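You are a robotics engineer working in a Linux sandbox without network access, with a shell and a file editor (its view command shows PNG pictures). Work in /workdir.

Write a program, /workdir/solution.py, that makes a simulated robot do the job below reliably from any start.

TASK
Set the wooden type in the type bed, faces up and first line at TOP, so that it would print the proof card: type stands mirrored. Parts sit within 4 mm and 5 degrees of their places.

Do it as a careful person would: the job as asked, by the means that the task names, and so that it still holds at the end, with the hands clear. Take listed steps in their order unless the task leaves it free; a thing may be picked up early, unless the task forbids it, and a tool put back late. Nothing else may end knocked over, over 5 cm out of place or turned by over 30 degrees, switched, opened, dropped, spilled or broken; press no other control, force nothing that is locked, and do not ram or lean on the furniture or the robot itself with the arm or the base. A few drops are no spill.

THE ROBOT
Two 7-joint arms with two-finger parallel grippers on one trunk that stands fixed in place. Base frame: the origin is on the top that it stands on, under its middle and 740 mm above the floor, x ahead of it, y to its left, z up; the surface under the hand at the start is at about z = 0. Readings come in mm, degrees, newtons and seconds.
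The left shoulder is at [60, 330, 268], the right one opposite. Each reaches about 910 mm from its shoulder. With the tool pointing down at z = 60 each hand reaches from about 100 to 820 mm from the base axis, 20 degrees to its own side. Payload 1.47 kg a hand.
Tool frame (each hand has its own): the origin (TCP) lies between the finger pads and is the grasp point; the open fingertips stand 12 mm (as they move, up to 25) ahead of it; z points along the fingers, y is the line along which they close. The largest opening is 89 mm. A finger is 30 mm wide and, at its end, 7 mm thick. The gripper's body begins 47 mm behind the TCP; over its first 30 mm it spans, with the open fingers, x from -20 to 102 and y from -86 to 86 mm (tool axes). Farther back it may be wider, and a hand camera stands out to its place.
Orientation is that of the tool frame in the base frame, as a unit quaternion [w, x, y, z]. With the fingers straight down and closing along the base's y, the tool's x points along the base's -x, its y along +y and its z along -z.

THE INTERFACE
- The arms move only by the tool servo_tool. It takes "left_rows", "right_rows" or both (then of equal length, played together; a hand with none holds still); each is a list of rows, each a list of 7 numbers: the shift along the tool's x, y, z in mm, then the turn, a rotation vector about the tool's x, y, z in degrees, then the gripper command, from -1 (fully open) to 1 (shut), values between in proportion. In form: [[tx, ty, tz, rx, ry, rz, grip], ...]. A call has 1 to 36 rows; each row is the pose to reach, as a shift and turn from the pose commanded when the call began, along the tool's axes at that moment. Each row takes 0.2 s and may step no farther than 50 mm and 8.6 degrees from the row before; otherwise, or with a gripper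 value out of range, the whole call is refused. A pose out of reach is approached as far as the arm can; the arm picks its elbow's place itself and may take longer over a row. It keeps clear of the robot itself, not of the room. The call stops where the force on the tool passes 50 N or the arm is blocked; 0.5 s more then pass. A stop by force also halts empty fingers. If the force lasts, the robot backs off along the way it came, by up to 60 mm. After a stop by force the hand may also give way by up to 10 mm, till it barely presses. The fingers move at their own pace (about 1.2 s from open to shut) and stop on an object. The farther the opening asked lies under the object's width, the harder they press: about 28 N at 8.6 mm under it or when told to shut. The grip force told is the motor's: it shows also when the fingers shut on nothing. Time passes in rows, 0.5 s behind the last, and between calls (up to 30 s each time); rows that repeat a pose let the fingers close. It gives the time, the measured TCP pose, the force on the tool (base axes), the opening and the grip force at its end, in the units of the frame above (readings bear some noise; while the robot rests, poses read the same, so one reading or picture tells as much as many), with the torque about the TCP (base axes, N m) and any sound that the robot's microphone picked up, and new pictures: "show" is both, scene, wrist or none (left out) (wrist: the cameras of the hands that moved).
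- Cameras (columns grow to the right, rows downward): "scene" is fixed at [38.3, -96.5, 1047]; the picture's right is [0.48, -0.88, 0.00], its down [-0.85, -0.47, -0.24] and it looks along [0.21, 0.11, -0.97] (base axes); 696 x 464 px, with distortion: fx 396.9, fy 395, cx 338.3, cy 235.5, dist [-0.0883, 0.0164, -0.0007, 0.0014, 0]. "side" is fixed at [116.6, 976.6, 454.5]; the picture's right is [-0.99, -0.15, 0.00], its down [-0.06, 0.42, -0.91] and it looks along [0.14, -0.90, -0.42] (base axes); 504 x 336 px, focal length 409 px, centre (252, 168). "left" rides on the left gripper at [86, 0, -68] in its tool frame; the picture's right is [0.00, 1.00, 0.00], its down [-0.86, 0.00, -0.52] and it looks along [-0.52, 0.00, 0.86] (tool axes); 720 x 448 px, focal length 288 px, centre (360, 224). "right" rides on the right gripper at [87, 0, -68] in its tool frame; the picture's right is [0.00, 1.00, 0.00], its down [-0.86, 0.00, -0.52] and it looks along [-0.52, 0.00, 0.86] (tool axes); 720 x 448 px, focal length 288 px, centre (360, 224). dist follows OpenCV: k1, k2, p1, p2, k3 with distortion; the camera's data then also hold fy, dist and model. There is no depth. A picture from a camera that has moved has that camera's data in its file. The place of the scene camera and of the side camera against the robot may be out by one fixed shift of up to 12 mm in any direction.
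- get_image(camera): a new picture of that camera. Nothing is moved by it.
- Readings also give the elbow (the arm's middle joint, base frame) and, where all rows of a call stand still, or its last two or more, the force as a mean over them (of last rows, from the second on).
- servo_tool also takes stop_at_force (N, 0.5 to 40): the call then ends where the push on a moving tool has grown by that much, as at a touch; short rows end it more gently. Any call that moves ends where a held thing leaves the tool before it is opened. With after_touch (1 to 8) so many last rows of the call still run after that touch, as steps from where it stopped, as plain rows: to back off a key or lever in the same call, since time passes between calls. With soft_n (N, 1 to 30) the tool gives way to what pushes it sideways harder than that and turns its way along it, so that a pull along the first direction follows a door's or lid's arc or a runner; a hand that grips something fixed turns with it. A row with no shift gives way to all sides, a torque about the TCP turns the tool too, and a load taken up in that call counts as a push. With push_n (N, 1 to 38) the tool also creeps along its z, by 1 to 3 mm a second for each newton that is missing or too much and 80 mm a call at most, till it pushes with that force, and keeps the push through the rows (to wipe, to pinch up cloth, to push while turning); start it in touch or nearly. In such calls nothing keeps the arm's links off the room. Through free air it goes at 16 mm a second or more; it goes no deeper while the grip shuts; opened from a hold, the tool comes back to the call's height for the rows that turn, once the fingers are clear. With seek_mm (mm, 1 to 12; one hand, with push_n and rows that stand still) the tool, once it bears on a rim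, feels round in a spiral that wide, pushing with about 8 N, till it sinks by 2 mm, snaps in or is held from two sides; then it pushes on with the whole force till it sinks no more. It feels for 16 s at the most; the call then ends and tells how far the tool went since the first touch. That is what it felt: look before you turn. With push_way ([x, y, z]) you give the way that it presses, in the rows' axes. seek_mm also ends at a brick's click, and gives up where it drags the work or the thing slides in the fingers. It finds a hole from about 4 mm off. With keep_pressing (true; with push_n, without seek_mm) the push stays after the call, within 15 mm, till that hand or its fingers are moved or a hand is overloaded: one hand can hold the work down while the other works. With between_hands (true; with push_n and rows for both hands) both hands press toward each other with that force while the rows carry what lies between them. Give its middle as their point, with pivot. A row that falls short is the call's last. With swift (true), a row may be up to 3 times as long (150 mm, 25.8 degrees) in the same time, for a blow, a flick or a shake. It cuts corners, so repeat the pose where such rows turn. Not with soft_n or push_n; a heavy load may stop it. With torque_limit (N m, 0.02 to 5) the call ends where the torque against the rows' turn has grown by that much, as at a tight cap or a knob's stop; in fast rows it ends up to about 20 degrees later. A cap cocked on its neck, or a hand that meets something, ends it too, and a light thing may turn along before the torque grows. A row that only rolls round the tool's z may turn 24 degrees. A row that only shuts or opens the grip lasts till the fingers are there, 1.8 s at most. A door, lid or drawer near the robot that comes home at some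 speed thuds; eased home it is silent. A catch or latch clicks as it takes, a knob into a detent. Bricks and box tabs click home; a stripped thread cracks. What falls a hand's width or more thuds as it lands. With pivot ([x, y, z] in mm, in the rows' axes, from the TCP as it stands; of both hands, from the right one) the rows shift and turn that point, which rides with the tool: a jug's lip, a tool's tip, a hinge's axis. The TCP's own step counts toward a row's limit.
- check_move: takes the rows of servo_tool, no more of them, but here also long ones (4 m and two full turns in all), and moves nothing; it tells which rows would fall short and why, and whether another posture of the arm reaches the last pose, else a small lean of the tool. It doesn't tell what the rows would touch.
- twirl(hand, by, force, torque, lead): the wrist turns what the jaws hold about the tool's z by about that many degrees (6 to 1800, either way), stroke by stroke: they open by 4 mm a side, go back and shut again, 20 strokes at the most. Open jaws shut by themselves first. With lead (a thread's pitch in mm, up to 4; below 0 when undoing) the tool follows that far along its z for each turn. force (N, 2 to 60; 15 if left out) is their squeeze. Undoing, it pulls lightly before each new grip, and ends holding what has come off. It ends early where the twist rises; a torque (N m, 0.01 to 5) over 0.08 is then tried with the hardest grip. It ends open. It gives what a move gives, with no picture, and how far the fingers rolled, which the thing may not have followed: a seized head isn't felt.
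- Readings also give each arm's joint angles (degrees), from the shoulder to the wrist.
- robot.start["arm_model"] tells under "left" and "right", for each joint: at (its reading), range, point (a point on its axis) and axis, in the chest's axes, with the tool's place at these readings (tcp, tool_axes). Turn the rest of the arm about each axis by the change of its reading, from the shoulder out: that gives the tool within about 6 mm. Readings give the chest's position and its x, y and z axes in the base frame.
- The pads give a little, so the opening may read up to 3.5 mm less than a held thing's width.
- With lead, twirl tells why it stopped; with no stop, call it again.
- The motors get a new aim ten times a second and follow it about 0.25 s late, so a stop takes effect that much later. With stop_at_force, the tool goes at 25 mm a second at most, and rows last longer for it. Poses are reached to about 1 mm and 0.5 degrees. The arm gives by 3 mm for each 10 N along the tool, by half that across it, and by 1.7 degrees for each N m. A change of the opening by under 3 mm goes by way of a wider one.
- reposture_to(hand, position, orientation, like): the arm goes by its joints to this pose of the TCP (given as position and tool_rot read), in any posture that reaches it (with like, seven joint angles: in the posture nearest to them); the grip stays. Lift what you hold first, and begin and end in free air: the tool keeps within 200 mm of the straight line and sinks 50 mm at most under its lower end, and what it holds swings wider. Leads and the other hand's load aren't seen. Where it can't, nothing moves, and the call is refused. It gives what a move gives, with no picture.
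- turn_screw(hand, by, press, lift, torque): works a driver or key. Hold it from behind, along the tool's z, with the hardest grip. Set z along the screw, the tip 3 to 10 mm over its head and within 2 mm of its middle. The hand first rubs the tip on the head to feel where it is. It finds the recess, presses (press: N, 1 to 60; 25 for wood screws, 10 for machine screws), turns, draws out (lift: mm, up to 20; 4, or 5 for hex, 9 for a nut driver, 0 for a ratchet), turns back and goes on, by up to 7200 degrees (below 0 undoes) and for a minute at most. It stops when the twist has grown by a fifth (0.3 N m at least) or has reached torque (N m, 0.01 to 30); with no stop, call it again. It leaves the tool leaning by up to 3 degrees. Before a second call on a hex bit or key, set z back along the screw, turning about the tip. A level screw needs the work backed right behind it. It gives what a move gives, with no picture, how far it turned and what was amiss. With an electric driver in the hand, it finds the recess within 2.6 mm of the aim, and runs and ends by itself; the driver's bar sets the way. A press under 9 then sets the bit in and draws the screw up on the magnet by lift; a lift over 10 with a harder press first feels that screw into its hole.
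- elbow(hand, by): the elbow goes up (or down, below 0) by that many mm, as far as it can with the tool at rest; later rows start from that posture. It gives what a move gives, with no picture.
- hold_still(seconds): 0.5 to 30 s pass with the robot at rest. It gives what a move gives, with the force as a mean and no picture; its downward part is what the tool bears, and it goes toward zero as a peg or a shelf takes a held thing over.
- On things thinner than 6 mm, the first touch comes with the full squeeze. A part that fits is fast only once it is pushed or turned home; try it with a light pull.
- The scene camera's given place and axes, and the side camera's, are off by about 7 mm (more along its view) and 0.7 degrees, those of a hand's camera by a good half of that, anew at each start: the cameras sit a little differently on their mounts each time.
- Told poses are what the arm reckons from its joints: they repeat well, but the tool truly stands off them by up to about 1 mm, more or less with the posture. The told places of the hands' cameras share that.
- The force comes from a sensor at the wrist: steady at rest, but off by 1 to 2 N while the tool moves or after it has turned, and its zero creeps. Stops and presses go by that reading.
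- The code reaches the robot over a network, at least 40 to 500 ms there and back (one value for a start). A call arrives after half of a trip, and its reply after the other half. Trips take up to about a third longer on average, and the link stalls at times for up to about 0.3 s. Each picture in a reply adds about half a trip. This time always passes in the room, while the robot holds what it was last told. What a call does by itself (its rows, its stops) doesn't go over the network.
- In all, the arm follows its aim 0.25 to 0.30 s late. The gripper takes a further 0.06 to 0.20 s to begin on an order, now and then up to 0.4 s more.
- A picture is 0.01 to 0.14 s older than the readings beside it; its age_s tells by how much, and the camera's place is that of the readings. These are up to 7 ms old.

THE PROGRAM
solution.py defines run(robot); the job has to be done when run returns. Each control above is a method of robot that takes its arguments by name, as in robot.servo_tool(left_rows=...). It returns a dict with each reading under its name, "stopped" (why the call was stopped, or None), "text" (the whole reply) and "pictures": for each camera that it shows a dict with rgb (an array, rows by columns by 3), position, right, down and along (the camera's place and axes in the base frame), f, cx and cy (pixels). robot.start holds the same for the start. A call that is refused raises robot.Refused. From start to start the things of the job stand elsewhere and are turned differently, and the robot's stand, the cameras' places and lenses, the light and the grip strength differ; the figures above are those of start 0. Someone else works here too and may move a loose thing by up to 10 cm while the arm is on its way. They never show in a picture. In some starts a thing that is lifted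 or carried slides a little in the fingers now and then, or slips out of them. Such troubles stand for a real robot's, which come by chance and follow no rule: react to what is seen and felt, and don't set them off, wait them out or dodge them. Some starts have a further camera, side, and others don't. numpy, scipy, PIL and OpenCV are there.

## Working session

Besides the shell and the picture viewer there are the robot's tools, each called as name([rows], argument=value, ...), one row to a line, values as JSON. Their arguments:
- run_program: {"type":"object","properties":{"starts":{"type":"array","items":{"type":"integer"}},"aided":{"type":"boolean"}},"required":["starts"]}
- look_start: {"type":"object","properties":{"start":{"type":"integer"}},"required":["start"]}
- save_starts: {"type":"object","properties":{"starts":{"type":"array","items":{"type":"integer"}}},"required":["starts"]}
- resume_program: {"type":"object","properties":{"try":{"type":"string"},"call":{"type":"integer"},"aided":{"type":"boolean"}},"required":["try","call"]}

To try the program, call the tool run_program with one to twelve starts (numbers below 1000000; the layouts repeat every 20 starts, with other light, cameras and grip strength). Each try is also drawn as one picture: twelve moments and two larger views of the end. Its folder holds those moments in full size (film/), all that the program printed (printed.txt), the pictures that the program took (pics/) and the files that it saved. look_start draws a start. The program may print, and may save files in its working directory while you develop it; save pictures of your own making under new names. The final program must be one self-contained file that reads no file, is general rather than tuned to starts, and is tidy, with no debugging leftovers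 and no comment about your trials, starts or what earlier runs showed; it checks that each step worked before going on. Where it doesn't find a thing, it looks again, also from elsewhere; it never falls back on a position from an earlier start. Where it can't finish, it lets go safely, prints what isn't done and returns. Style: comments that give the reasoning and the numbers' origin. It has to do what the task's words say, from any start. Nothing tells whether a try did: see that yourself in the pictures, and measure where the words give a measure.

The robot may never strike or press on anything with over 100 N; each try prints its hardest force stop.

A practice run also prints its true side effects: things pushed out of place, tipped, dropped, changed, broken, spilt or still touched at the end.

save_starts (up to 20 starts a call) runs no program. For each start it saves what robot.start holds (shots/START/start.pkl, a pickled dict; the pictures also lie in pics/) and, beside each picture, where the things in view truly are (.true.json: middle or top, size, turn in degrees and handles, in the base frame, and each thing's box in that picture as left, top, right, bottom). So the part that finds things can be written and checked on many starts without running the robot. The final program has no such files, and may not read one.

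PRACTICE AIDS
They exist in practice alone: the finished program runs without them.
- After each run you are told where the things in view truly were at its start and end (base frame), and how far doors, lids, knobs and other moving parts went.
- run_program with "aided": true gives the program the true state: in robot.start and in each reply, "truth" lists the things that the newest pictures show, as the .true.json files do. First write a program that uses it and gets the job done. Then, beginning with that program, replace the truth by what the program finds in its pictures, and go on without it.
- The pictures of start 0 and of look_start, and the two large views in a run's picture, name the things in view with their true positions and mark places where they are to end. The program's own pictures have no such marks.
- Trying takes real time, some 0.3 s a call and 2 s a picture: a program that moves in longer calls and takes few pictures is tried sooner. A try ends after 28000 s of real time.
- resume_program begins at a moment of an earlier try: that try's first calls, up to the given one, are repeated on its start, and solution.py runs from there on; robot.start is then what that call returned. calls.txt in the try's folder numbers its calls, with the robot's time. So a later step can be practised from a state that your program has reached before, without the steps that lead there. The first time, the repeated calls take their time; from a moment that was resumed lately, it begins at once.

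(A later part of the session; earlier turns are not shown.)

```bash
cd /workdir; cat src/4_job.py
```

```text
# ----------------------------------------------------------------- planning

FAR = 620.0             # from its column the arm is nearly straight, and less sure
HOVER = 42.0            # over a grip: the block then shows ahead of the fingertips
# How far the fingertips go past a block's middle.  At LEVEL they stay 2 mm over the
# rim when the block is home; at SHALLOW they pass over the rim beside a block on the table.
DEEP, LEVEL, SHALLOW = 6.0, 1.6, -4.0


class Place:
    """Where one letter belongs.  It is pushed along the line toward push (-1, 1, or 0 for the last one)."""

    def __init__(self, sort, line, x, push):
        self.sort, self.line, self.push = sort, line, push
        self.pose = Pose.flat(x, LINE_Y[line], FLOOR_Z + BODY / 2)


def lay_out(line, text):
    """A line's places from left to right.  Type stands mirrored, so the text runs from right to left.

    Blocks are packed toward both ends, which leaves all of the spare room to
    the last one.  That is the widest, so that the fingers fit between its neighbours.
    """
    sorts = text[::-1]
    widths = np.array([WIDTH[sort] for sort in sorts])
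    push = np.sign(np.arange(len(sorts)) - widths.argmax())
    middles = widths.cumsum() - widths / 2 - widths.sum() / 2 + push * SLOT_SPARE / 2
    return [Place(sort, line, x, int(way)) for sort, x, way in zip(sorts, middles, push)]


def lean_in(sort, middle, way, play, rim):
    """A block's poses for entering a gap, first against the wall that lies this way from its middle.

    The gap is wider than the block by play, and its walls end at the height rim.
    The leading lower edge dips 4 mm into the gap, 2.5 mm from its wall, while the
    other edge stays 2.4 mm over the rim; that allows for errors of about 2 mm.
    """
    half = abs(way) @ half_size(sort)
    slant = np.degrees(np.arcsin(6.4 / (2 * half)))

    def edge_at(past_wall, over_rim, tilt):
        edge = middle * (1, 1, 0) + way * (half + play / 2 + past_wall) + Z * (rim + over_rim)
        return Pose(from_rotvec(np.cross(Z, way) * tilt), edge) @ Pose(p=Z * BODY / 2 - way * half)

    # Aiming 1 mm past the wall makes sure of touching it, with about 3 N.
    return [edge_at(-2.5, 3, slant), edge_at(-2.5, -4, slant), edge_at(0.4, -4, slant),
            edge_at(1, -4.5, 0), edge_at(-play / 2, -6, 0)]


class Grip:
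    """A way to take a block: the pads on the two sides across one of its axes.

    shift is the fingers' offset along the pads, and play their distance from it while open.
    """

    def __init__(self, arm, block, axis, flip, pitch=0.0, depth=LEVEL, shift=0.0, play=6.0):
        self.arm, self.block = arm, block
        middle, half = block.box
        self.width = 2 * half[axis]
        self.opening = self.width + 2 * play
        y = flip * middle.R[:, axis]
        x = unit(np.cross(Z, y))
        z = np.cross(x, y)
        R = np.c_[x, y, z] @ turn(1, -pitch)
        # A pitched finger leads with a corner, which is kept at the depth and near the block's middle.
        tips = middle.p + z * (depth - FINGER_HALF_WIDTH * abs(np.sin(np.radians(pitch)))) + x * (shift - pitch / 6)
        self.tool = Pose(R, tips - R[:, 2] * tip_ahead(self.width))
        # Beside the column the hand comes in on a slant, under the bulge round its foot.
        self.hover = self.tool.shifted(-z * HOVER + x * pitch / 3 * (arm.distance(middle.p) < 140))
        self.held = Block(block.sort, self.tool.inv @ block.pose)
        self.place = None       # where it is to be set, or
        self.up = None          # the block's own direction that is to point up on the table
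        self.allow = 0.0        # the least slack that it was planned with


class Room:
    """What is known of the things on the table, and what an arm may do among them."""

    def __init__(self, arms):
        self.arms = arms
        self.card = self.bed = None
        self.lines, self.places = (), []
        self.blocks = []
        self.bad_grips, self.bad_spots = [], []     # what was tried in vain

    # ---- what the pictures show

    def hidden(self, view, point, but=None):
        """Whether the robot, the card or a block stands between the camera and a point."""
        sight = np.linspace(point, view.pose.p + 45 * unit(point - view.pose.p), 120)
        if ball_gap(np.c_[sight, np.zeros(len(sight))], np.vstack([MAST] + [arm.balls() for arm in self.arms])) < 3:
            return True
        boxes = view.fingers + [block.box for block in self.blocks if block is not but]
        return card_distance(self.card, sight).min() < 10 or any(box_hides(*b, view.pose.p, point) for b in boxes)

    def looks_at_bed(self, view):
        return view.pose.p[2] < 300 and over_bed(self.bed, view.on_level(view.centre, 0)[0], 10)

    def sight_bed(self, view):
        """The bed's pose as the arm reckons here: its told pose is out by up to 1 mm, with the posture."""
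        if not self.looks_at_bed(view):
            return self.bed
        hidden = view.fingers + [(block.pose, block.half + 2.5) for block in self.blocks]
        local = view.pose.inv @ self.bed
        parts = [(view, bed_relief(self.lines), hidden), (view, BedOutline(), hidden)]
        x = fit_edges(parts, lambda x: [local @ Pose.step(x)] * 2, (1.5, 1.5, 0.7, 0.1, 0.1, 0.4), (6, 4, 2, 2))
        return self.bed @ Pose.step(x)

    def in_slot(self, block):
        local = self.bed.inv @ block.pose
        return abs(local.p[1] - LINE_Y).min() < 3 and abs(wrap(4 * local.yaw)) < 4 * 4

    def observe(self, view):
        """Bring the list of blocks up to date with a picture, and give those that it showed."""
        correction = self.bed @ self.sight_bed(view).inv
        seen = []
        for block in find_blocks(view, self.card, self.bed):
            if over_bed(self.bed, block.pose.p):
                # Type is measured against the bed's own edges.  What is askew there can't be standing flat.
                block.pose = correction @ block.pose
                if not (self.looks_at_bed(view) and block.grain < 1.3 and self.in_slot(block)):
                    continue
            seen.append(block)
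        unseen = [old for old in self.blocks if not any(old.overlaps(new) for new in seen)]
        for new in seen:
            rivals = [old for old in self.blocks if old not in seen and old.overlaps(new)]
            if all(new.supersedes(old) for old in rivals):
                self.blocks = [block for block in self.blocks if block not in rivals] + [new]
        for old in unseen:
            uv = view.project(old.pose.p + Z * 4 + grid(5, 5, 2.5))
            bare = view.inside(uv).all() and np.median(sample(view.share(WARM), uv)) < 0.04
            # One too many of a sort means that a block is seen where somebody has moved it to.
            moved = self.surplus(old.sort) > 0 and not over_bed(self.bed, old.pose.p) and any(
                new.sort == old.sort and norm(new.pose.p - old.pose.p) < 120 for new in seen)
            if moved or bare and view.grain(old.pose.p) < max(1.5, old.grain) and not self.hidden(view, old.pose.p, old):
                self.blocks.remove(old)
        return seen

    def strays(self, view):
        """Points where a picture shows wood or ink that belongs to nothing known, the largest patch first."""
        mask = (sum(view.stuff) > 0.5).astype(np.uint8)
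        corners = np.array(list(product((1, -1), repeat=3)))
        for block in self.blocks:
            middle, half = block.box
            local = view.pose.inv(middle(corners * (half + 2.5 * min(view.grain(middle.p), 3))))
            if local[:, 2].min() > 10:
                cv2.fillConvexPoly(mask, cv2.convexHull(view.pixels(local).round().astype(np.int32)), 0)
        mask = cv2.morphologyEx(mask, cv2.MORPH_OPEN, np.ones((3, 3)))
        count, labels, stats, centres = cv2.connectedComponentsWithStats(mask)
        grey = view.share(WARM) < 0.04
        found = []
        for k in range(1, count):
            point = view.on_level(centres[k], RIM_Z)[0]
            pixel = view.pose.inv(point)[2] / view.focal[0]
            area = stats[k, cv2.CC_STAT_AREA] * pixel ** 2
            near = over_table(self.bed, point, -15) and min(arm.distance(point) for arm in self.arms) > 70
            # A block shows 300 to 2200 square mm, less if it lies on others.
            if not (100 < area < 6000 and near and view.grain(point) < 4):
                continue
            # Patches of the table's edge, the floor or furniture don't have 25 mm of grey table round them.
            if over_bed(self.bed, point, 25) or grey[ring_round(labels == k, 3, 3 + int(25 / pixel))].mean() > 0.7:
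                if card_distance(self.card, np.linspace(view.pose.p, point, 200)).min() > 5:
                    found.append((area, point))
        return [point for _, point in sorted(found, key=lambda f: -f[0])]

    # ---- the state of the forme

    def surplus(self, sort):
        known = self.blocks + [arm.held for arm in self.arms if arm.held]
        return sum(block.sort == sort for block in known) - ''.join(self.lines).count(sort)

    def missing(self):
        return [sort for sort in WIDTH for _ in range(-self.surplus(sort))]

    def offset(self, block, place):
        """A block's shift from a place in the bed's axes, and its turn from upright."""
        local = self.bed.inv @ block.pose
        angle = place.pose.gap(local)[1]
        if block.sort in 'HI':      # an H's bar is only 0.2 mm off its middle, which just the closest look shows
            angle = min(angle, place.pose.gap(local @ Pose.flat(0, 0, yaw=180))[1])
        return local.p - place.pose.p, angle

    def block_at(self, place):
        """The block that stands in the slot about at a place; the next one will push it up."""
        for block in self.blocks:
            if block.sort == place.sort:
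                shift, angle = self.offset(block, place)
                if angle < 5 and (abs(shift) < (8, 3.5, 3.5)).all():
                    return block
        return None

    def line_state(self, line):
        """A line's set blocks, its places that can be filled next, and the ends of the gap in it."""
        places, half = self.places[line], slot_length(self.lines[line]) / 2
        done, ready, gap, inner = [], [], [-half, half], {}
        for end, push in enumerate((-1, 1)):
            for place in [p for p in places[::-push] if p.push == push]:
                block = self.block_at(place)
                if not block:
                    ready.append(place)
                    break
                done.append(block)
                inner[end] = block, place
                gap[end] = self.bed.inv(block.pose.p)[0] - push * block.half[0]
        last = next(place for place in places if not place.push)
        if ready:
            return done, ready, gap
        if self.block_at(last):
            return done + [self.block_at(last)], [], gap
        if gap[1] - gap[0] > WIDTH[last.sort] - 0.5:
            return done, [last], gap
        # The gap is too short, so the neighbour that is more out of place has to be set again.
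        block, place = max(inner.values(), key=lambda pair: abs(self.offset(*pair)[0][0]))
        return [b for b in done if b is not block], [place], gap

    def state(self):
        """The blocks that are still loose, and the places that can be filled next."""
        states = [self.line_state(line) for line in range(len(self.lines))]
        done = [block for state in states for block in state[0]]
        return [block for block in self.blocks if block not in done], [p for state in states for p in state[1]]

    # ---- room to move

    def slack(self, arm, tools, opening, held=None, ignore=None):
        """The least room that the arm has to spare at these poses; below 0 it is too close."""
        R, p = np.array([t.R for t in tools]), np.array([t.p for t in tools])
        balls = hand_balls(round(opening))
        if held:
            corners = np.array(list(product((-1, 0, 1), (-1, 0, 1), (-1, 1)))) * (held.box[1] - 3)
            balls = np.vstack([balls, np.c_[held.box[0](corners), np.full(len(corners), 5)]])
        hand = carry(balls, R, p)
        # The fingertips are known to a millimetre, the hand's bulkier parts to a few.
        reach = hand[..., 3] + np.where(balls[:, 3] < 8, 0.8, 4)
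        boxes = [block.box for block in self.blocks if block is not ignore and norm(block.pose.p - p).min() < 200]
        if self.bed:
            middle, half = bed_box(self.bed)
            boxes.append((middle, half + (2.5, 2.5, 0)))        # unlike a block, it doesn't yield to a finger's corner
        gaps = [(hand[..., 2] - reach).min()] + [(box_distance(*box, hand[..., :3]) - reach).min() for box in boxes]
        if min(gaps) < -5:
            return min(gaps)
        joints = arm.postures(tools)
        if not within_range(joints) or (abs(np.diff(joints[:, 6])) > 180).any():
            return -99.0
        links = arm.link_balls(joints)
        wrist = np.concatenate([links[6], links[5]], 1)
        outer = np.concatenate([hand, wrist], 1)
        whole = np.concatenate([outer, links[4]], 1)
        other = next(a for a in self.arms if a is not arm)
        gaps += [ball_gap(outer, links[0]) - 10, ball_gap(outer, links[2]) - 10, ball_gap(whole, MAST) - 10,
                 ball_gap(whole[:, whole[0, :, 3] > 6], other.parked) - 20, (wrist[..., 2] - wrist[..., 3]).min() - 60]
        if self.bed:        # on the next table, beyond the card, things stand up to 245 mm high
            _, y, z = np.moveaxis(self.bed.inv(whole[..., :3]), -1, 0)
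            gaps.append((np.maximum(TABLE_HALF[1] + 40 - y, z - 265) - whole[..., 3]).min())
        if self.card:       # its place is known to about 8 mm
            gaps.append((card_distance(self.card, whole[..., :3]) - whole[..., 3]).min() - 12)
        return min(gaps)

    def route(self, arm, start, goal, opening, held=None, allow=0.0):
        """A clear path between two poses, as low and direct as may be, or None."""
        if self.slack(arm, [goal], opening, held) < allow - 1:
            return None
        a, b = arm.to_polar(start), arm.to_polar(goal)
        # An arm that already stands too close to something may still leave.
        allow = min(allow, max(self.slack(arm, [start], opening, held), -10)) - 1
        for rise, swerve in product((0, 20, 45, 120, 270), (False, True)):
            over_a, over_b = a.copy(), b.copy()
            over_a[2], over_b[2] = np.maximum((a[2], b[2]), min(a[2], b[2]) + rise)
            out_a, out_b = over_a.copy(), over_b.copy()
            if swerve:      # turn in the open ring between the robot's own body and the card
                for corner in (out_a, out_b):
                    corner[0] = np.clip(corner[0], 280, 380)
                    corner[1] = arm.side * max(arm.side * corner[1], -55)
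            path = arm.polar_path([a, over_a, out_a, out_b, over_b, b])
            if self.slack(arm, path, opening, held) >= allow:
                return path
        if arm.rest in (start, goal):
            return None
        out, back = (self.route(arm, *ends, opening, held, allow + 1) for ends in ((start, arm.rest), (arm.rest, goal)))
        return out and back and out + back

    # ---- grips

    def can_grip(self, grip, allow):
        if any(arm is grip.arm and max(tool.gap(grip.tool)) < 6 for arm, tool in self.bad_grips):
            return False
        way_down = [grip.hover] + between(grip.hover, grip.tool, 15)
        # Shut 4 mm a side past the block's width, the pads would show a neighbour that they catch too.
        return (self.slack(grip.arm, way_down, grip.opening, ignore=grip.block) > allow
                and self.slack(grip.arm, [grip.tool], grip.width - 8, ignore=grip.block) > allow)

    def setting_grips(self, arm, block, place):
        """Grips from which a block can go straight into its place."""
        # The fingers are wider than some blocks, and mustn't stand out over the neighbour.
        beside = self.places[place.line][0 if place.push < 0 else -1] is not place
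        shift = max(FINGER_HALF_WIDTH + 2.5 - block.half[0], 0) * place.push * beside
        grips = []
        senses = (1, -1) if block.sort == 'I' else (1,)     # an I is the same upside down
        for (depth, play), flip, sense in product(((LEVEL, 6), (LEVEL, 3.5), (SHALLOW, 5)), (1, -1), senses):
            grip = Grip(arm, block, 1, flip, 0, depth, shift * flip * sense, play)
            grip.held.pose @= Pose(np.diag((sense, sense, 1)))
            grip.place = place
            home = self.bed @ place.pose @ grip.held.pose.inv
            joints = arm.postures([grip.tool, home])
            # Tilting the block into the slot takes a few more degrees of the wrist.
            if within_range(joints) and abs(joints[1, 6]) < 156:
                elsewhere = max(arm.aim.gap(grip.hover)) > 15
                grips.append(((-depth, -play, elsewhere, np.ptp(joints[:, 6])), grip))
        return [grip for _, grip in sorted(grips, key=lambda g: g[0])]

    def fetching_grips(self, arm, block):
        """Grips to bring a block to open table, first those that turn its face upward, then those that lean least.

        Taken with the hand leaning one way and put down with it leaning the
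        other, a block makes a quarter turn.  Toward its camera the hand can
        lean by 40 degrees, away from it by 63.
        """
        rising = block.pose.R[2]
        sides = list(np.vstack([np.eye(3), -np.eye(3)]))
        top = max(sides, key=lambda side: rising @ side)
        ways = []
        for up, axis, flip, pitch in product(sides, (1, 0, 2), (1, -1), (0, 12, -12, 22, -22, 30, -30, 37, -37, -45, -53)):
            if (up is top or up[2] > top[2]) and not up[axis] and abs(rising[axis]) < 0.65:
                x, _, z = Grip(arm, block, axis, flip, pitch).held.pose.R @ up
                last_pitch = heading((-z, -x))
                if -63 < last_pitch < 40:
                    lean = max(pitch, last_pitch, -0.8 * pitch, -0.8 * last_pitch)
                    ways.append(((-up[2], round(lean)), up, axis, flip, pitch))
        for _, up, axis, flip, pitch in sorted(ways, key=lambda way: way[0]):
            cramped = over_bed(self.bed, block.pose.p, 15) or min(arm.distance(block.pose.p), norm(block.pose.p)) < 140
            shifts = (0, 9, -9) if cramped else (0,)
            if up is not top:       # the fingers' other corner will lead, and has to stay off the table
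                shifts = (10 * np.sign(pitch),)
            depths = (DEEP, LEVEL, SHALLOW) if abs(pitch) < 15 else (DEEP, LEVEL)
            for shift, depth, play in product(shifts, depths, (6, 3.5)):
                grip = Grip(arm, block, axis, flip, pitch, depth, shift, play)
                grip.up = up
                yield grip

    def leads_on(self, block, up):
        """Whether some arm could go on with a block that stood so: turn it further, or set it if it is wanted next."""
        arms = [arm for arm in self.arms if arm.distance(block.pose.p) < FAR - 20]
        places = [place for place in self.state()[1] if place.sort == block.sort]
        if not block.face_up:
            grips = (grip for arm in arms for grip in self.fetching_grips(arm, block) if grip.up[2] > up[2])
        elif places:
            grips = (grip for arm, place in product(arms, places) for grip in self.setting_grips(arm, block, place))
        else:
            return True
        return any(self.can_grip(grip, 0) for grip in grips)

    def free_spot(self, arm, start, held, up):
        """A tool pose that stands the held block on open table near the bed, with its side up on top."""
        spots = self.bed(grid(300, 240, 20)).reshape(-1, 3)
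        taken = [block.pose.p for block in self.blocks] + self.bad_spots
        # Room for open fingers all round, and for the whole hand beside the card and the robot.
        room = np.min([box_distance(*bed_box(self.bed), spots) - 50, card_distance(self.card, spots) - 110,
                       -self.card.inv(spots)[:, 1], 320 - norm(spots - self.bed.p), norm(spots) - 210,
                       arm.distance(spots) - 250, 520 - arm.distance(spots)]
                      + [other.distance(spots) - 200 for other in self.arms]
                      + [norm((spots - point)[:, :2]) - 75 for point in taken], axis=0)
        level = from_rotvec(turn_onto(start.R @ held.pose.R @ up, Z)) @ start.R
        level = turn(2, -heading(start.p - arm.shoulder)) @ level
        # A block that is left on its side should face away from the arm, which can then turn it up.
        face = level @ held.pose.R[:, 2]
        twists = sorted((0, 40, -40, 80, -80, 120, -120, 160, -160), key=lambda a: -round((turn(2, a) @ face)[0], 1))
        middle, half = held.box
        cost = norm(spots - start.p) - 4 * room.clip(max=15) - 30 * room.clip(max=0)
        clear = []
        for spot, twist in product(spots[[k for k in cost.argsort() if room[k] > -20][:100:4]], twists):
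            R = turn(2, heading(spot - arm.shoulder) + twist) @ level
            tool = Pose(R, spot + Z * (half @ abs(up)) - R @ middle.p)
            if self.slack(arm, [tool.shifted(Z * HOVER), tool], 2 * half @ abs(middle.R[1]) + 12) > 0:
                if self.leads_on(Block(held.sort, tool @ held.pose), up):
                    return tool
                clear.append(tool)
        return clear[0] if clear else None

    def choose(self, arms, blocks, active):
        """The next grip on one of these loose blocks, or None.

        What has fallen over or lies in the bed comes first.  Then a block that
        can be set straight away, else one that has to be brought into the open.
        """
        loose, ready = self.state()
        astray = [block for block in loose if not block.face_up or over_bed(self.bed, block.pose.p)]
        wanted = [block for block in loose if any(place.sort == block.sort for place in ready)]
        in_the_way = [block for block in loose if any(0 < norm(block.pose.p - b.pose.p) < 55 for b in wanted + astray)]

        def effort(pair):
            arm, point = pair[0], pair[1].pose.p
            return norm(point - arm.aim.p) + 600 * (arm is not active) + 15 * max(arm.distance(point) - 520, 0)

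        def grips(pairs):
            for (arm, block), place in product(pairs, ready):
                covered = any(box_distance(*b.box, self.bed(place.pose.p)) < 30 for b in astray if b is not block)
                if block.sort == place.sort and block.face_up and not covered:
                    yield from self.setting_grips(arm, block, place)
            for arm, block in pairs:
                yield from self.fetching_grips(arm, block)

        # Brushing a loose neighbour by a hair does no harm, if there is no better way.
        for group, allow in ((astray, 0), (astray, -2), (wanted, 0), (wanted, -2), (in_the_way, 0), (astray + wanted, -4)):
            pairs = sorted(product(arms, [block for block in blocks if block in group]), key=effort)
            for far in (False, True):
                for grip in grips([(arm, b) for arm, b in pairs if (arm.distance(b.pose.p) > FAR) == far]):
                    if self.can_grip(grip, allow):
                        if grip.place or self.free_spot(grip.arm, grip.hover, grip.held, grip.up):
                            grip.allow = allow
                            return grip
        return None
```

```bash
cd /workdir; cat src/5_job.py
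```

```text
# ------------------------------------------------------------------ the job

CARRY_Z = 38.0          # of a carried block's foot: 9 mm over the type in the bed


class Unfinished(Exception):
    """The job can't be taken further."""


def named(text):
    return text.replace('*', '(heart)')


class Compositor:
    def __init__(self, robot):
        self.robot = robot
        readings = dict(robot.start)
        self.arms = [Arm(robot, name, readings) for name in ('left', 'right')]
        self.room = Room(self.arms)
        self.scene_mount = Pose()
        self.active = None          # the arm that is out over the table
        self.examined = None        # the block that has just been measured from all sides

    # ---- getting about

    def travel(self, arm, goal, then=(), allow=0.0):
        """Take an arm to a pose by a clear way, if it can also go on through the poses in then."""
        if self.active not in (None, arm):
            self.park(self.active)
        path = self.room.route(arm, arm.aim, goal, max(arm.width, arm.opening), arm.held, allow)
        if not path or not arm.can_follow(path + list(then)):
            return False
        self.active = arm
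        if not arm.follow(path):
            return False
        arm.raise_elbow()
        arm.correct_aim()
        return True

    def park(self, arm):
        self.active = arm
        if not self.travel(arm, arm.rest):
            # Above the card nothing but the robot is in the way, and it keeps clear of itself.
            here = arm.to_polar(arm.aim)
            up = np.array([np.clip(here[0], 250, 600), here[1], max(here[2], 330), *here[3:]])
            arm.follow(arm.polar_path([here, up, arm.to_polar(arm.rest)]))
        if not arm.held and arm.opening < FULL_OPENING:
            arm.set_opening(FULL_OPENING)
        arm.straighten()
        arm.parked = arm.balls()
        self.active = None

    def clear_the_view(self):
        """Park both arms before anything is known, passing over the tallest thing, the card."""
        for arm in sorted(self.arms, key=lambda a: -a.side * a.aim.p[1]):
            arm.rise_to(CARD_HEIGHT + 80, 30)
            self.park(arm)

    # ---- looking

    def scene_view(self):
        if self.active:
            self.park(self.active)
        return View(self.robot.get_image(camera='scene')['pictures']['scene'], self.scene_mount)

    def look_down(self, arm, point, height, yaw=None, pitch=-8):
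        """A picture from straight over a point, or None.  The camera looks back toward the fingers by 31 degrees."""
        R = pointing_down(heading(point - arm.shoulder) if yaw is None else yaw, pitch)
        tool = Pose(R, point * (1, 1, 0) + Z * height - R @ HAND_CAMERA)
        arm.opening = FULL_OPENING
        return arm.picture() if self.travel(arm, tool) else None

    def sweep(self, arm, stations):
        """Pictures from over points given as reach and bearing toward the arm's own side."""
        points = (arm.from_polar(reach, arm.side * bearing, 0).p for reach, bearing in stations)
        bed = self.room.bed
        return filter(None, (self.look_down(arm, p, 330) for p in points if not bed or over_table(bed, p, 130)))

    def bed_views(self, arm):
        """Pictures of the whole bed: along its lines from both ends, then from other sides."""
        for angle in (-90, 90, -45, 45, 0):
            yaw = self.room.bed.yaw + 90 + arm.side * angle
            view = self.look_down(arm, self.room.bed.p + turn(2, yaw) @ X * 30, 190, yaw, -20)
            if view:
                yield view

    def read_proof(self, scene):
        def views():
            yield scene
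            # A hand camera behind the fingers, tipped up to look ahead.
            for y, arm in product((40, -90, 170), self.arms):
                if self.travel(arm, Pose(pointing_down(180 + 10 * arm.side, 30), (320, arm.side * y, 290))):
                    yield arm.picture()

        room = self.room
        found = next(filter(None, map(read_card, views())), None)
        if not found:
            raise Unfinished("the proof card can't be read")
        room.card, room.lines = found
        room.places = [lay_out(line, text) for line, text in enumerate(room.lines)]
        print('The proof reads:', named(' / '.join(room.lines)))

    def locate_bed(self, scene):
        """Find the bed to within 2 cm; gives its pose in the scene camera, if that shows it."""
        def look(view):
            return find_bed(view, self.room.lines, Pose.flat(350, 0), 400, range(0, 360, 4))

        by_scene = look(scene)
        by_hand = (look(view) for arm in self.arms for view in self.sweep(arm, [(520, -45), (450, -15)]))
        self.room.bed = by_scene or next(filter(None, by_hand), None)
        if not self.room.bed:
            raise Unfinished("the type bed can't be found")
        return by_scene

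    def calibrate(self, arm):
        """Measure the bed's place and the camera's mount together, from two sides of the bed."""
        bed, lines = self.room.bed, self.room.lines
        parts = []
        for view in self.bed_views(arm):
            found = find_bed(view, lines, bed, 45, np.r_[-8:9:2, 172:189:2])
            if found:
                bed = found
                parts.append((view, bed_relief(lines), view.fingers))
            if len(parts) == 2:
                break
        else:
            raise Unfinished(f"the {arm.name} hand's camera doesn't find the type bed")
        # The mount is out by about 4 mm and 0.4 degrees.
        x = fit_edges(parts, lambda x: [(view.told @ Pose.step(x)).inv @ bed @ Pose.flat(x[6], x[7], 0, x[8])
                                        for view, *_ in parts],
                      (4, 4, 4, 0.4, 0.4, 0.4, 10, 10, 3), (24, 16, 8, 4, 3, 2))
        arm.mount = Pose.step(x)
        self.room.bed = bed @ Pose.flat(x[6], x[7], 0, x[8])

    def take_stock(self, scene):
        """Note where the scene camera shows the loose things, the card too."""
        card, lines = read_card(scene) or (None, None)
        if lines == self.room.lines:
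            self.room.card = card
        self.room.observe(scene)

    def survey(self):
        self.clear_the_view()
        scene = self.scene_view()
        self.read_proof(scene)
        by_scene = self.locate_bed(scene)
        for arm in sorted(self.arms, key=lambda a: a is not self.active):
            views = list(self.sweep(arm, [(380, 60), (480, 5), (380, -50)]))
            self.calibrate(arm)
            for view in views:
                view.pose = view.told @ arm.mount
                self.room.observe(view)
        if by_scene:
            # The scene camera is out by up to 20 mm on the table; the bed shows by how much.
            self.scene_mount = Pose(p=(self.room.bed.p - by_scene.p) @ scene.told.R)
            scene.pose = scene.told @ self.scene_mount
            self.take_stock(scene)

    def examine(self, point):
        """Measure whatever block lies at a point, and however it lies, from three sides."""
        room = self.room
        arm = min(self.arms, key=lambda a: abs(a.distance(point) - 380) + 150 * (a is not self.active))
        arm.opening = FULL_OPENING
        views = []
        for twist in (-110, 0, 110, 55, -55, -150, 150):
            R = pointing_down(heading(point - arm.shoulder) + twist)
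            tools = (Pose(R, point * (1, 1, 0) + R[:, 0] * back + Z * z) for back, z in ((25, 115), (70, 150), (110, 230)))
            if len(views) < 3 and any(self.travel(arm, tool) for tool in tools):
                views.append(arm.picture())
        for view in views:
            room.observe(view)
            view.pose = room.bed @ room.sight_bed(view).inv @ view.pose
        # A tilted block can pass for a flat one in a single picture, so that isn't gone by.
        for block in room.state()[0]:
            if norm((block.pose.p - point)[:2]) < 20:
                room.blocks.remove(block)
        if len(views) < 2 or not room.missing():
            return
        for radius in (65, 42):
            evidence = [Evidence(view, point, radius, room.bed, room.lines, room.blocks) for view in views]
            _, block = max((fit_fallen(evidence, sort, point, (radius - 35) / 2) for sort in set(room.missing())),
                           key=lambda fit: fit[0])
            point = block.pose.p
        middle, half = block.box
        on_table = abs(middle.p[2] - half @ abs(middle.R[2])) < 6
        propped = over_bed(room.bed, point, 25) or any(norm(other.pose.p - point) < 55 for other in room.blocks)
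        # A block scores about 0.8 against the table and half that against other wood; it can't float.
        if block.score > 0.5 and on_table or block.score > 0.3 and propped:
            self.examined = block.settled()
            room.blocks.append(self.examined)

    def search(self):
        """Look for missing blocks: under the hand, with the scene camera, then all over; True if one turns up."""
        def views():
            arm = self.active
            if arm:
                yield self.look_down(arm, arm.aim.p + 110 * unit((arm.aim.p - arm.shoulder) * (1, 1, 0)), 270)
            yield self.scene_view()
            for arm in self.arms:
                yield from self.sweep(arm, [(360, 110), (420, 55), (620, 10), (420, 0), (560, -35), (380, -60)])
            yield from self.bed_views(arm)

        room = self.room
        count, tried = len(room.missing()), []
        for block in room.state()[0]:
            block.grain = max(block.grain, 1.4)     # one may have been misread; any fair view now corrects that
        for view in filter(None, views()):
            room.observe(view)
            for point in room.strays(view)[:3]:
                if len(room.missing()) >= count and all(norm(point - other) > 30 for other in tried):
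                    tried.append(point)
                    self.examine(point)
            if len(room.missing()) < count:
                return True
        return False

    def proofread(self):
        """Read the bed afresh, forgetting what was put there."""
        room = self.room
        for number, view in zip(range(2), self.bed_views(self.active or self.arms[0])):
            if number == 0:
                room.blocks = [block for block in room.blocks if not over_bed(room.bed, block.pose.p)]
            room.observe(view)
            if not room.missing():
                break

    def sight_held(self, arm, view):
        """Measure how the block sits in the fingers, where it may have slid; False if it isn't recognised there."""
        held = arm.held
        spread = (0.5, 0.5, 3, 0.3, 0.001 if held.sort == 'I' else 2, 0.4)     # an I is too narrow to show its pitch
        fits = [fit_block(view, held.sort, arm.tool @ held.pose.shifted(Z * slide), spread, (5, 3, 2, 1.5))
                for slide in (0, 4, -4, 8, 12)]
        # The ink of set type behind it can make a wrong place match a little better.
        found = next(fit for fit in fits if fit.score > max(other.score for other in fits) - 0.04)
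        if found.score < 0.78:
            return False
        # Light and shade change its seeming distance by up to 2 mm, so only its line of sight is believed.
        # On that line it lies where the grip left it, within 0.8 mm, or lower: it slides the way its weight pulls.
        pose, ray = arm.tool.inv @ found.pose, unit(held.pose.p - HAND_CAMERA)
        shift = pose.p - held.pose.p
        shift -= ray * (shift @ ray)
        shift += ray / ray[0] * (np.clip(shift[0], -0.8, 0.8) - shift[0])
        arm.held = Block(held.sort, Pose(pose.R, held.pose.p + shift), score=found.score)
        return True

    # ---- handling

    def approach(self, grip):
        """Go over a block and look at it, since it may have been moved; gives the grip as it is then, or None."""
        arm, room = grip.arm, self.room
        for _ in range(3):
            if arm is self.active and arm.opening > grip.opening + 15:
                arm.set_opening(grip.opening)
            arm.opening = grip.opening
            if not self.travel(arm, grip.hover, [grip.tool], grip.allow):
                if arm.width > grip.opening + 1:
                    arm.set_opening(grip.opening)
                    continue
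                break
            if grip.block is self.examined:
                return grip
            old = grip.block
            if not any(old.overlaps(new) for new in room.observe(arm.picture())):
                if old in room.blocks:      # something is there, but not as it was
                    self.examine(old.pose.p)
                return None
            grip = room.choose([arm], [block for block in room.state()[0] if old.overlaps(block)], arm)
            if not grip or max(arm.aim.gap(grip.hover)) < 10:
                return grip
        room.bad_grips.append((arm, grip.tool))
        return None

    def take(self, grip):
        """Grip a block from the hover over it and lift it; False if it isn't then in the fingers."""
        arm, room = grip.arm, self.room
        self.examined = None
        if abs(arm.width - grip.opening) > 2:
            arm.set_opening(grip.opening)
        way_down = between(arm.aim, grip.hover, 5, 4) + between(grip.hover, grip.tool, 5) + [grip.tool]
        if arm.follow(way_down, stop_at_force=6):
            arm.set_opening(0)
            # A block that is caught askew only comes square to the pads as it is lifted.
            if grip.width - 4 < arm.width < grip.width + 7:
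                room.blocks.remove(grip.block)
                off = (arm.tool.inv @ grip.block.pose).p - grip.held.pose.p
                arm.held = Block(grip.block.sort, grip.held.pose.shifted(off * (1, 0, 1)))
                arm.go(grip.hover, mm=6 if over_bed(room.bed, grip.block.pose.p, 30) else 14)
                return self.still_held(arm)
            arm.set_opening(grip.opening)
        arm.go(grip.hover, mm=10)
        room.bad_grips.append((arm, grip.tool))
        self.examine(grip.block.pose.p)
        return False

    def still_held(self, arm):
        """Whether the fingers still stand as wide as the block; if not they are drawn up clear of it."""
        middle, half = arm.held.box
        if arm.width > 2 * half @ abs(middle.R[1]) - 6:
            return True
        print(f'The {named(arm.held.sort)} has slipped out of the fingers.')
        arm.held = None
        arm.rise_to(90)
        return False

    def release(self, arm, play, ground):
        """Open, note where the block was left, and rise."""
        block = Block(arm.held.sort, arm.tool @ arm.held.pose, grain=1.0).settled(ground)
        arm.set_opening(arm.width + 2 * play)
        arm.held = None
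        self.room.blocks.append(block)
        arm.rise_to(arm.aim.p[2] + HOVER)
        return block

    def put_down(self, arm, up):
        """Stand the held block on open table, feeling for it; a touch that comes too soon is something else."""
        for _ in range(6):
            tool = self.room.free_spot(arm, arm.aim, arm.held, up)
            if not tool:
                break
            hover, near = tool.shifted(Z * HOVER), tool.shifted(Z * 6)
            if self.travel(arm, hover, [tool]) and self.still_held(arm):
                arm.follow(between(hover, near, 5) + between(near, tool.shifted(Z * -5), 1.4), stop_at_force=3.5)
                if arm.tool.p[2] < tool.p[2] + 11 and self.still_held(arm):
                    self.release(arm, 6, 0.0)
                    return
                arm.rise_to(hover.p[2])
            if not (arm.held and self.still_held(arm)):
                return
            self.room.bad_spots.append(tool(arm.held.pose.p))
        raise Unfinished('there is no way to a free spot on the table')

    def enter(self, arm, tools):
        """Go through the poses of lean_in by feel; True if the block is then between the walls."""
        low, dipped, touching, upright, sunk = tools
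        if not arm.follow(between(arm.aim, low, 4, 2.5) + between(low, dipped, 1.2) + [dipped], stop_at_force=7):
            return False
        path = (between(dipped, touching, 1.2) + [touching] + between(touching, upright, 2, 1.8)
                + between(upright, sunk, 1.2) + [sunk])
        # On a rim it would stay 6 mm higher and press with 15 N.
        return arm.follow(path, stop_at_force=10) and arm.tool.p[2] < sunk.p[2] + 3.5

    def put_in(self, arm, place, bed, attempt):
        """Put the held block in from over its place, in the bed as just seen; True if it stands on the floor."""
        room = self.room
        _, ready, gap = room.line_state(place.line)
        if place not in ready:
            return False
        spare = gap[1] - gap[0] - WIDTH[place.sort]
        # It goes in 4 mm short of its neighbour and is then pushed up to it.
        middle = np.array([np.mean(gap) + place.push * max(spare / 2 - 4, 0), LINE_Y[place.line], 0])
        gaps = [(Y, SLOT_WIDTH - DEPTH, RIM_Z)]
        if not place.push:      # the last block of a line first has to get between its neighbours
            gaps.insert(0, (X, spare, FLOOR_Z + BODY))
        for way, play, rim in gaps:
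            ways = [[bed @ pose @ arm.held.pose.inv for pose in lean_in(place.sort, middle, way * side, play, rim)]
                    for side in ((-1, 1), (1, -1))[attempt % 2]]
            clear = [tools for tools in ways if room.slack(arm, [room.bed @ bed.inv @ t for t in tools], arm.width) > -2]
            if not clear or not self.enter(arm, clear[0]):
                return False
        home = bed @ place.pose @ arm.held.pose.inv
        along = bed.R[:, 0] * place.push
        for force in (5, 7):        # rubbing on the slot's wall can end the first push early
            if (home.p - arm.tool.p) @ along > 1.5:
                arm.go(home.shifted(Z * 2 + along * 2), mm=1.2, stop_at_force=force)
        arm.go(arm.aim.shifted(Z * (home.p[2] - 2 - arm.aim.p[2])), mm=1, stop_at_force=5)
        return arm.tool.p[2] < home.p[2] + 4

    def set_block(self, arm, place):
        """Carry the held block to its place and set it; True if it is then seen to stand there."""
        room = self.room
        for attempt in range(3):
            gap = room.line_state(place.line)[2]
            x = np.mean(gap) + place.push * ((gap[1] - gap[0] - WIDTH[place.sort]) / 2 - 4)
            over = room.bed @ Pose.flat(x, LINE_Y[place.line], CARRY_Z + BODY / 2) @ arm.held.pose.inv
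            if self.travel(arm, over):
                view = arm.picture()
                if self.sight_held(arm, view):
                    bed = room.sight_bed(view)
                    room.observe(view)
                    if self.put_in(arm, place, bed, attempt) and self.still_held(arm):
                        block = self.release(arm, 3.5, FLOOR_Z)
                        room.observe(arm.picture())
                        if block in room.blocks:
                            room.blocks.remove(block)       # not seen there, so it counts as missing
                        return room.block_at(place) is not None
                arm.rise_to(over.p[2] + 2, 6)
            if not (arm.held and self.still_held(arm)):
                return False
        self.put_down(arm, Z)
        self.proofread()
        return False

    def compose(self):
        room = self.room
        absent, proofed, fresh_starts = [], False, 2
        # A block takes a step or two, a fallen one half a dozen.
        for _ in range(9 * len(''.join(room.lines))):
            while room.missing() not in ([], absent):
                if not self.search():
                    absent = room.missing()
            loose, ready = room.state()
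            if not ready:
                if proofed:
                    return
                self.proofread()
                proofed = True
                continue
            grip = room.choose(self.arms, loose, self.active)
            if not grip:
                if not fresh_starts:
                    raise Unfinished("the blocks that are needed next can't be found or reached")
                # Something that is believed may be wrong, so all loose things are looked for anew.
                fresh_starts, absent, room.bad_grips, room.bad_spots = fresh_starts - 1, [], [], []
                scene = self.scene_view()
                room.blocks = [block for block in room.blocks if block not in loose]
                self.take_stock(scene)
            elif self.active not in (None, grip.arm):
                self.take_stock(self.scene_view())
            elif not grip.block.face_up and grip.block is not self.examined:
                self.examine(grip.block.pose.p)
            elif (grip := self.approach(grip)) and self.take(grip):
                proofed = False
                if grip.place:
                    self.set_block(grip.arm, grip.place)
                else:
                    self.put_down(grip.arm, grip.up)
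        raise Unfinished('too many steps went wrong')

    def withdraw(self):
        """Lower what is still held till it touches, let go, and take the hands away."""
        for arm in self.arms:
            if arm.held:
                arm.go(arm.aim.shifted(Z * (20 - arm.aim.p[2])), mm=3, stop_at_force=4)
                self.release(arm, 4, 0.0)
        if self.active:
            self.park(self.active)


def run(robot):
    job = Compositor(robot)
    try:
        job.survey()
        job.compose()
        print('All lines are set and proofread.')
    except Exception as why:        # whatever went wrong, the hands still have to let go and leave
        unset = [f'{named(place.sort)} in line {place.line + 1}' for line in job.room.places for place in line[::-1]
                 if not job.room.block_at(place)]
        print(f'Not finished: {why}. Not set:', ', '.join(unset) or 'anything')
    job.withdraw()
```

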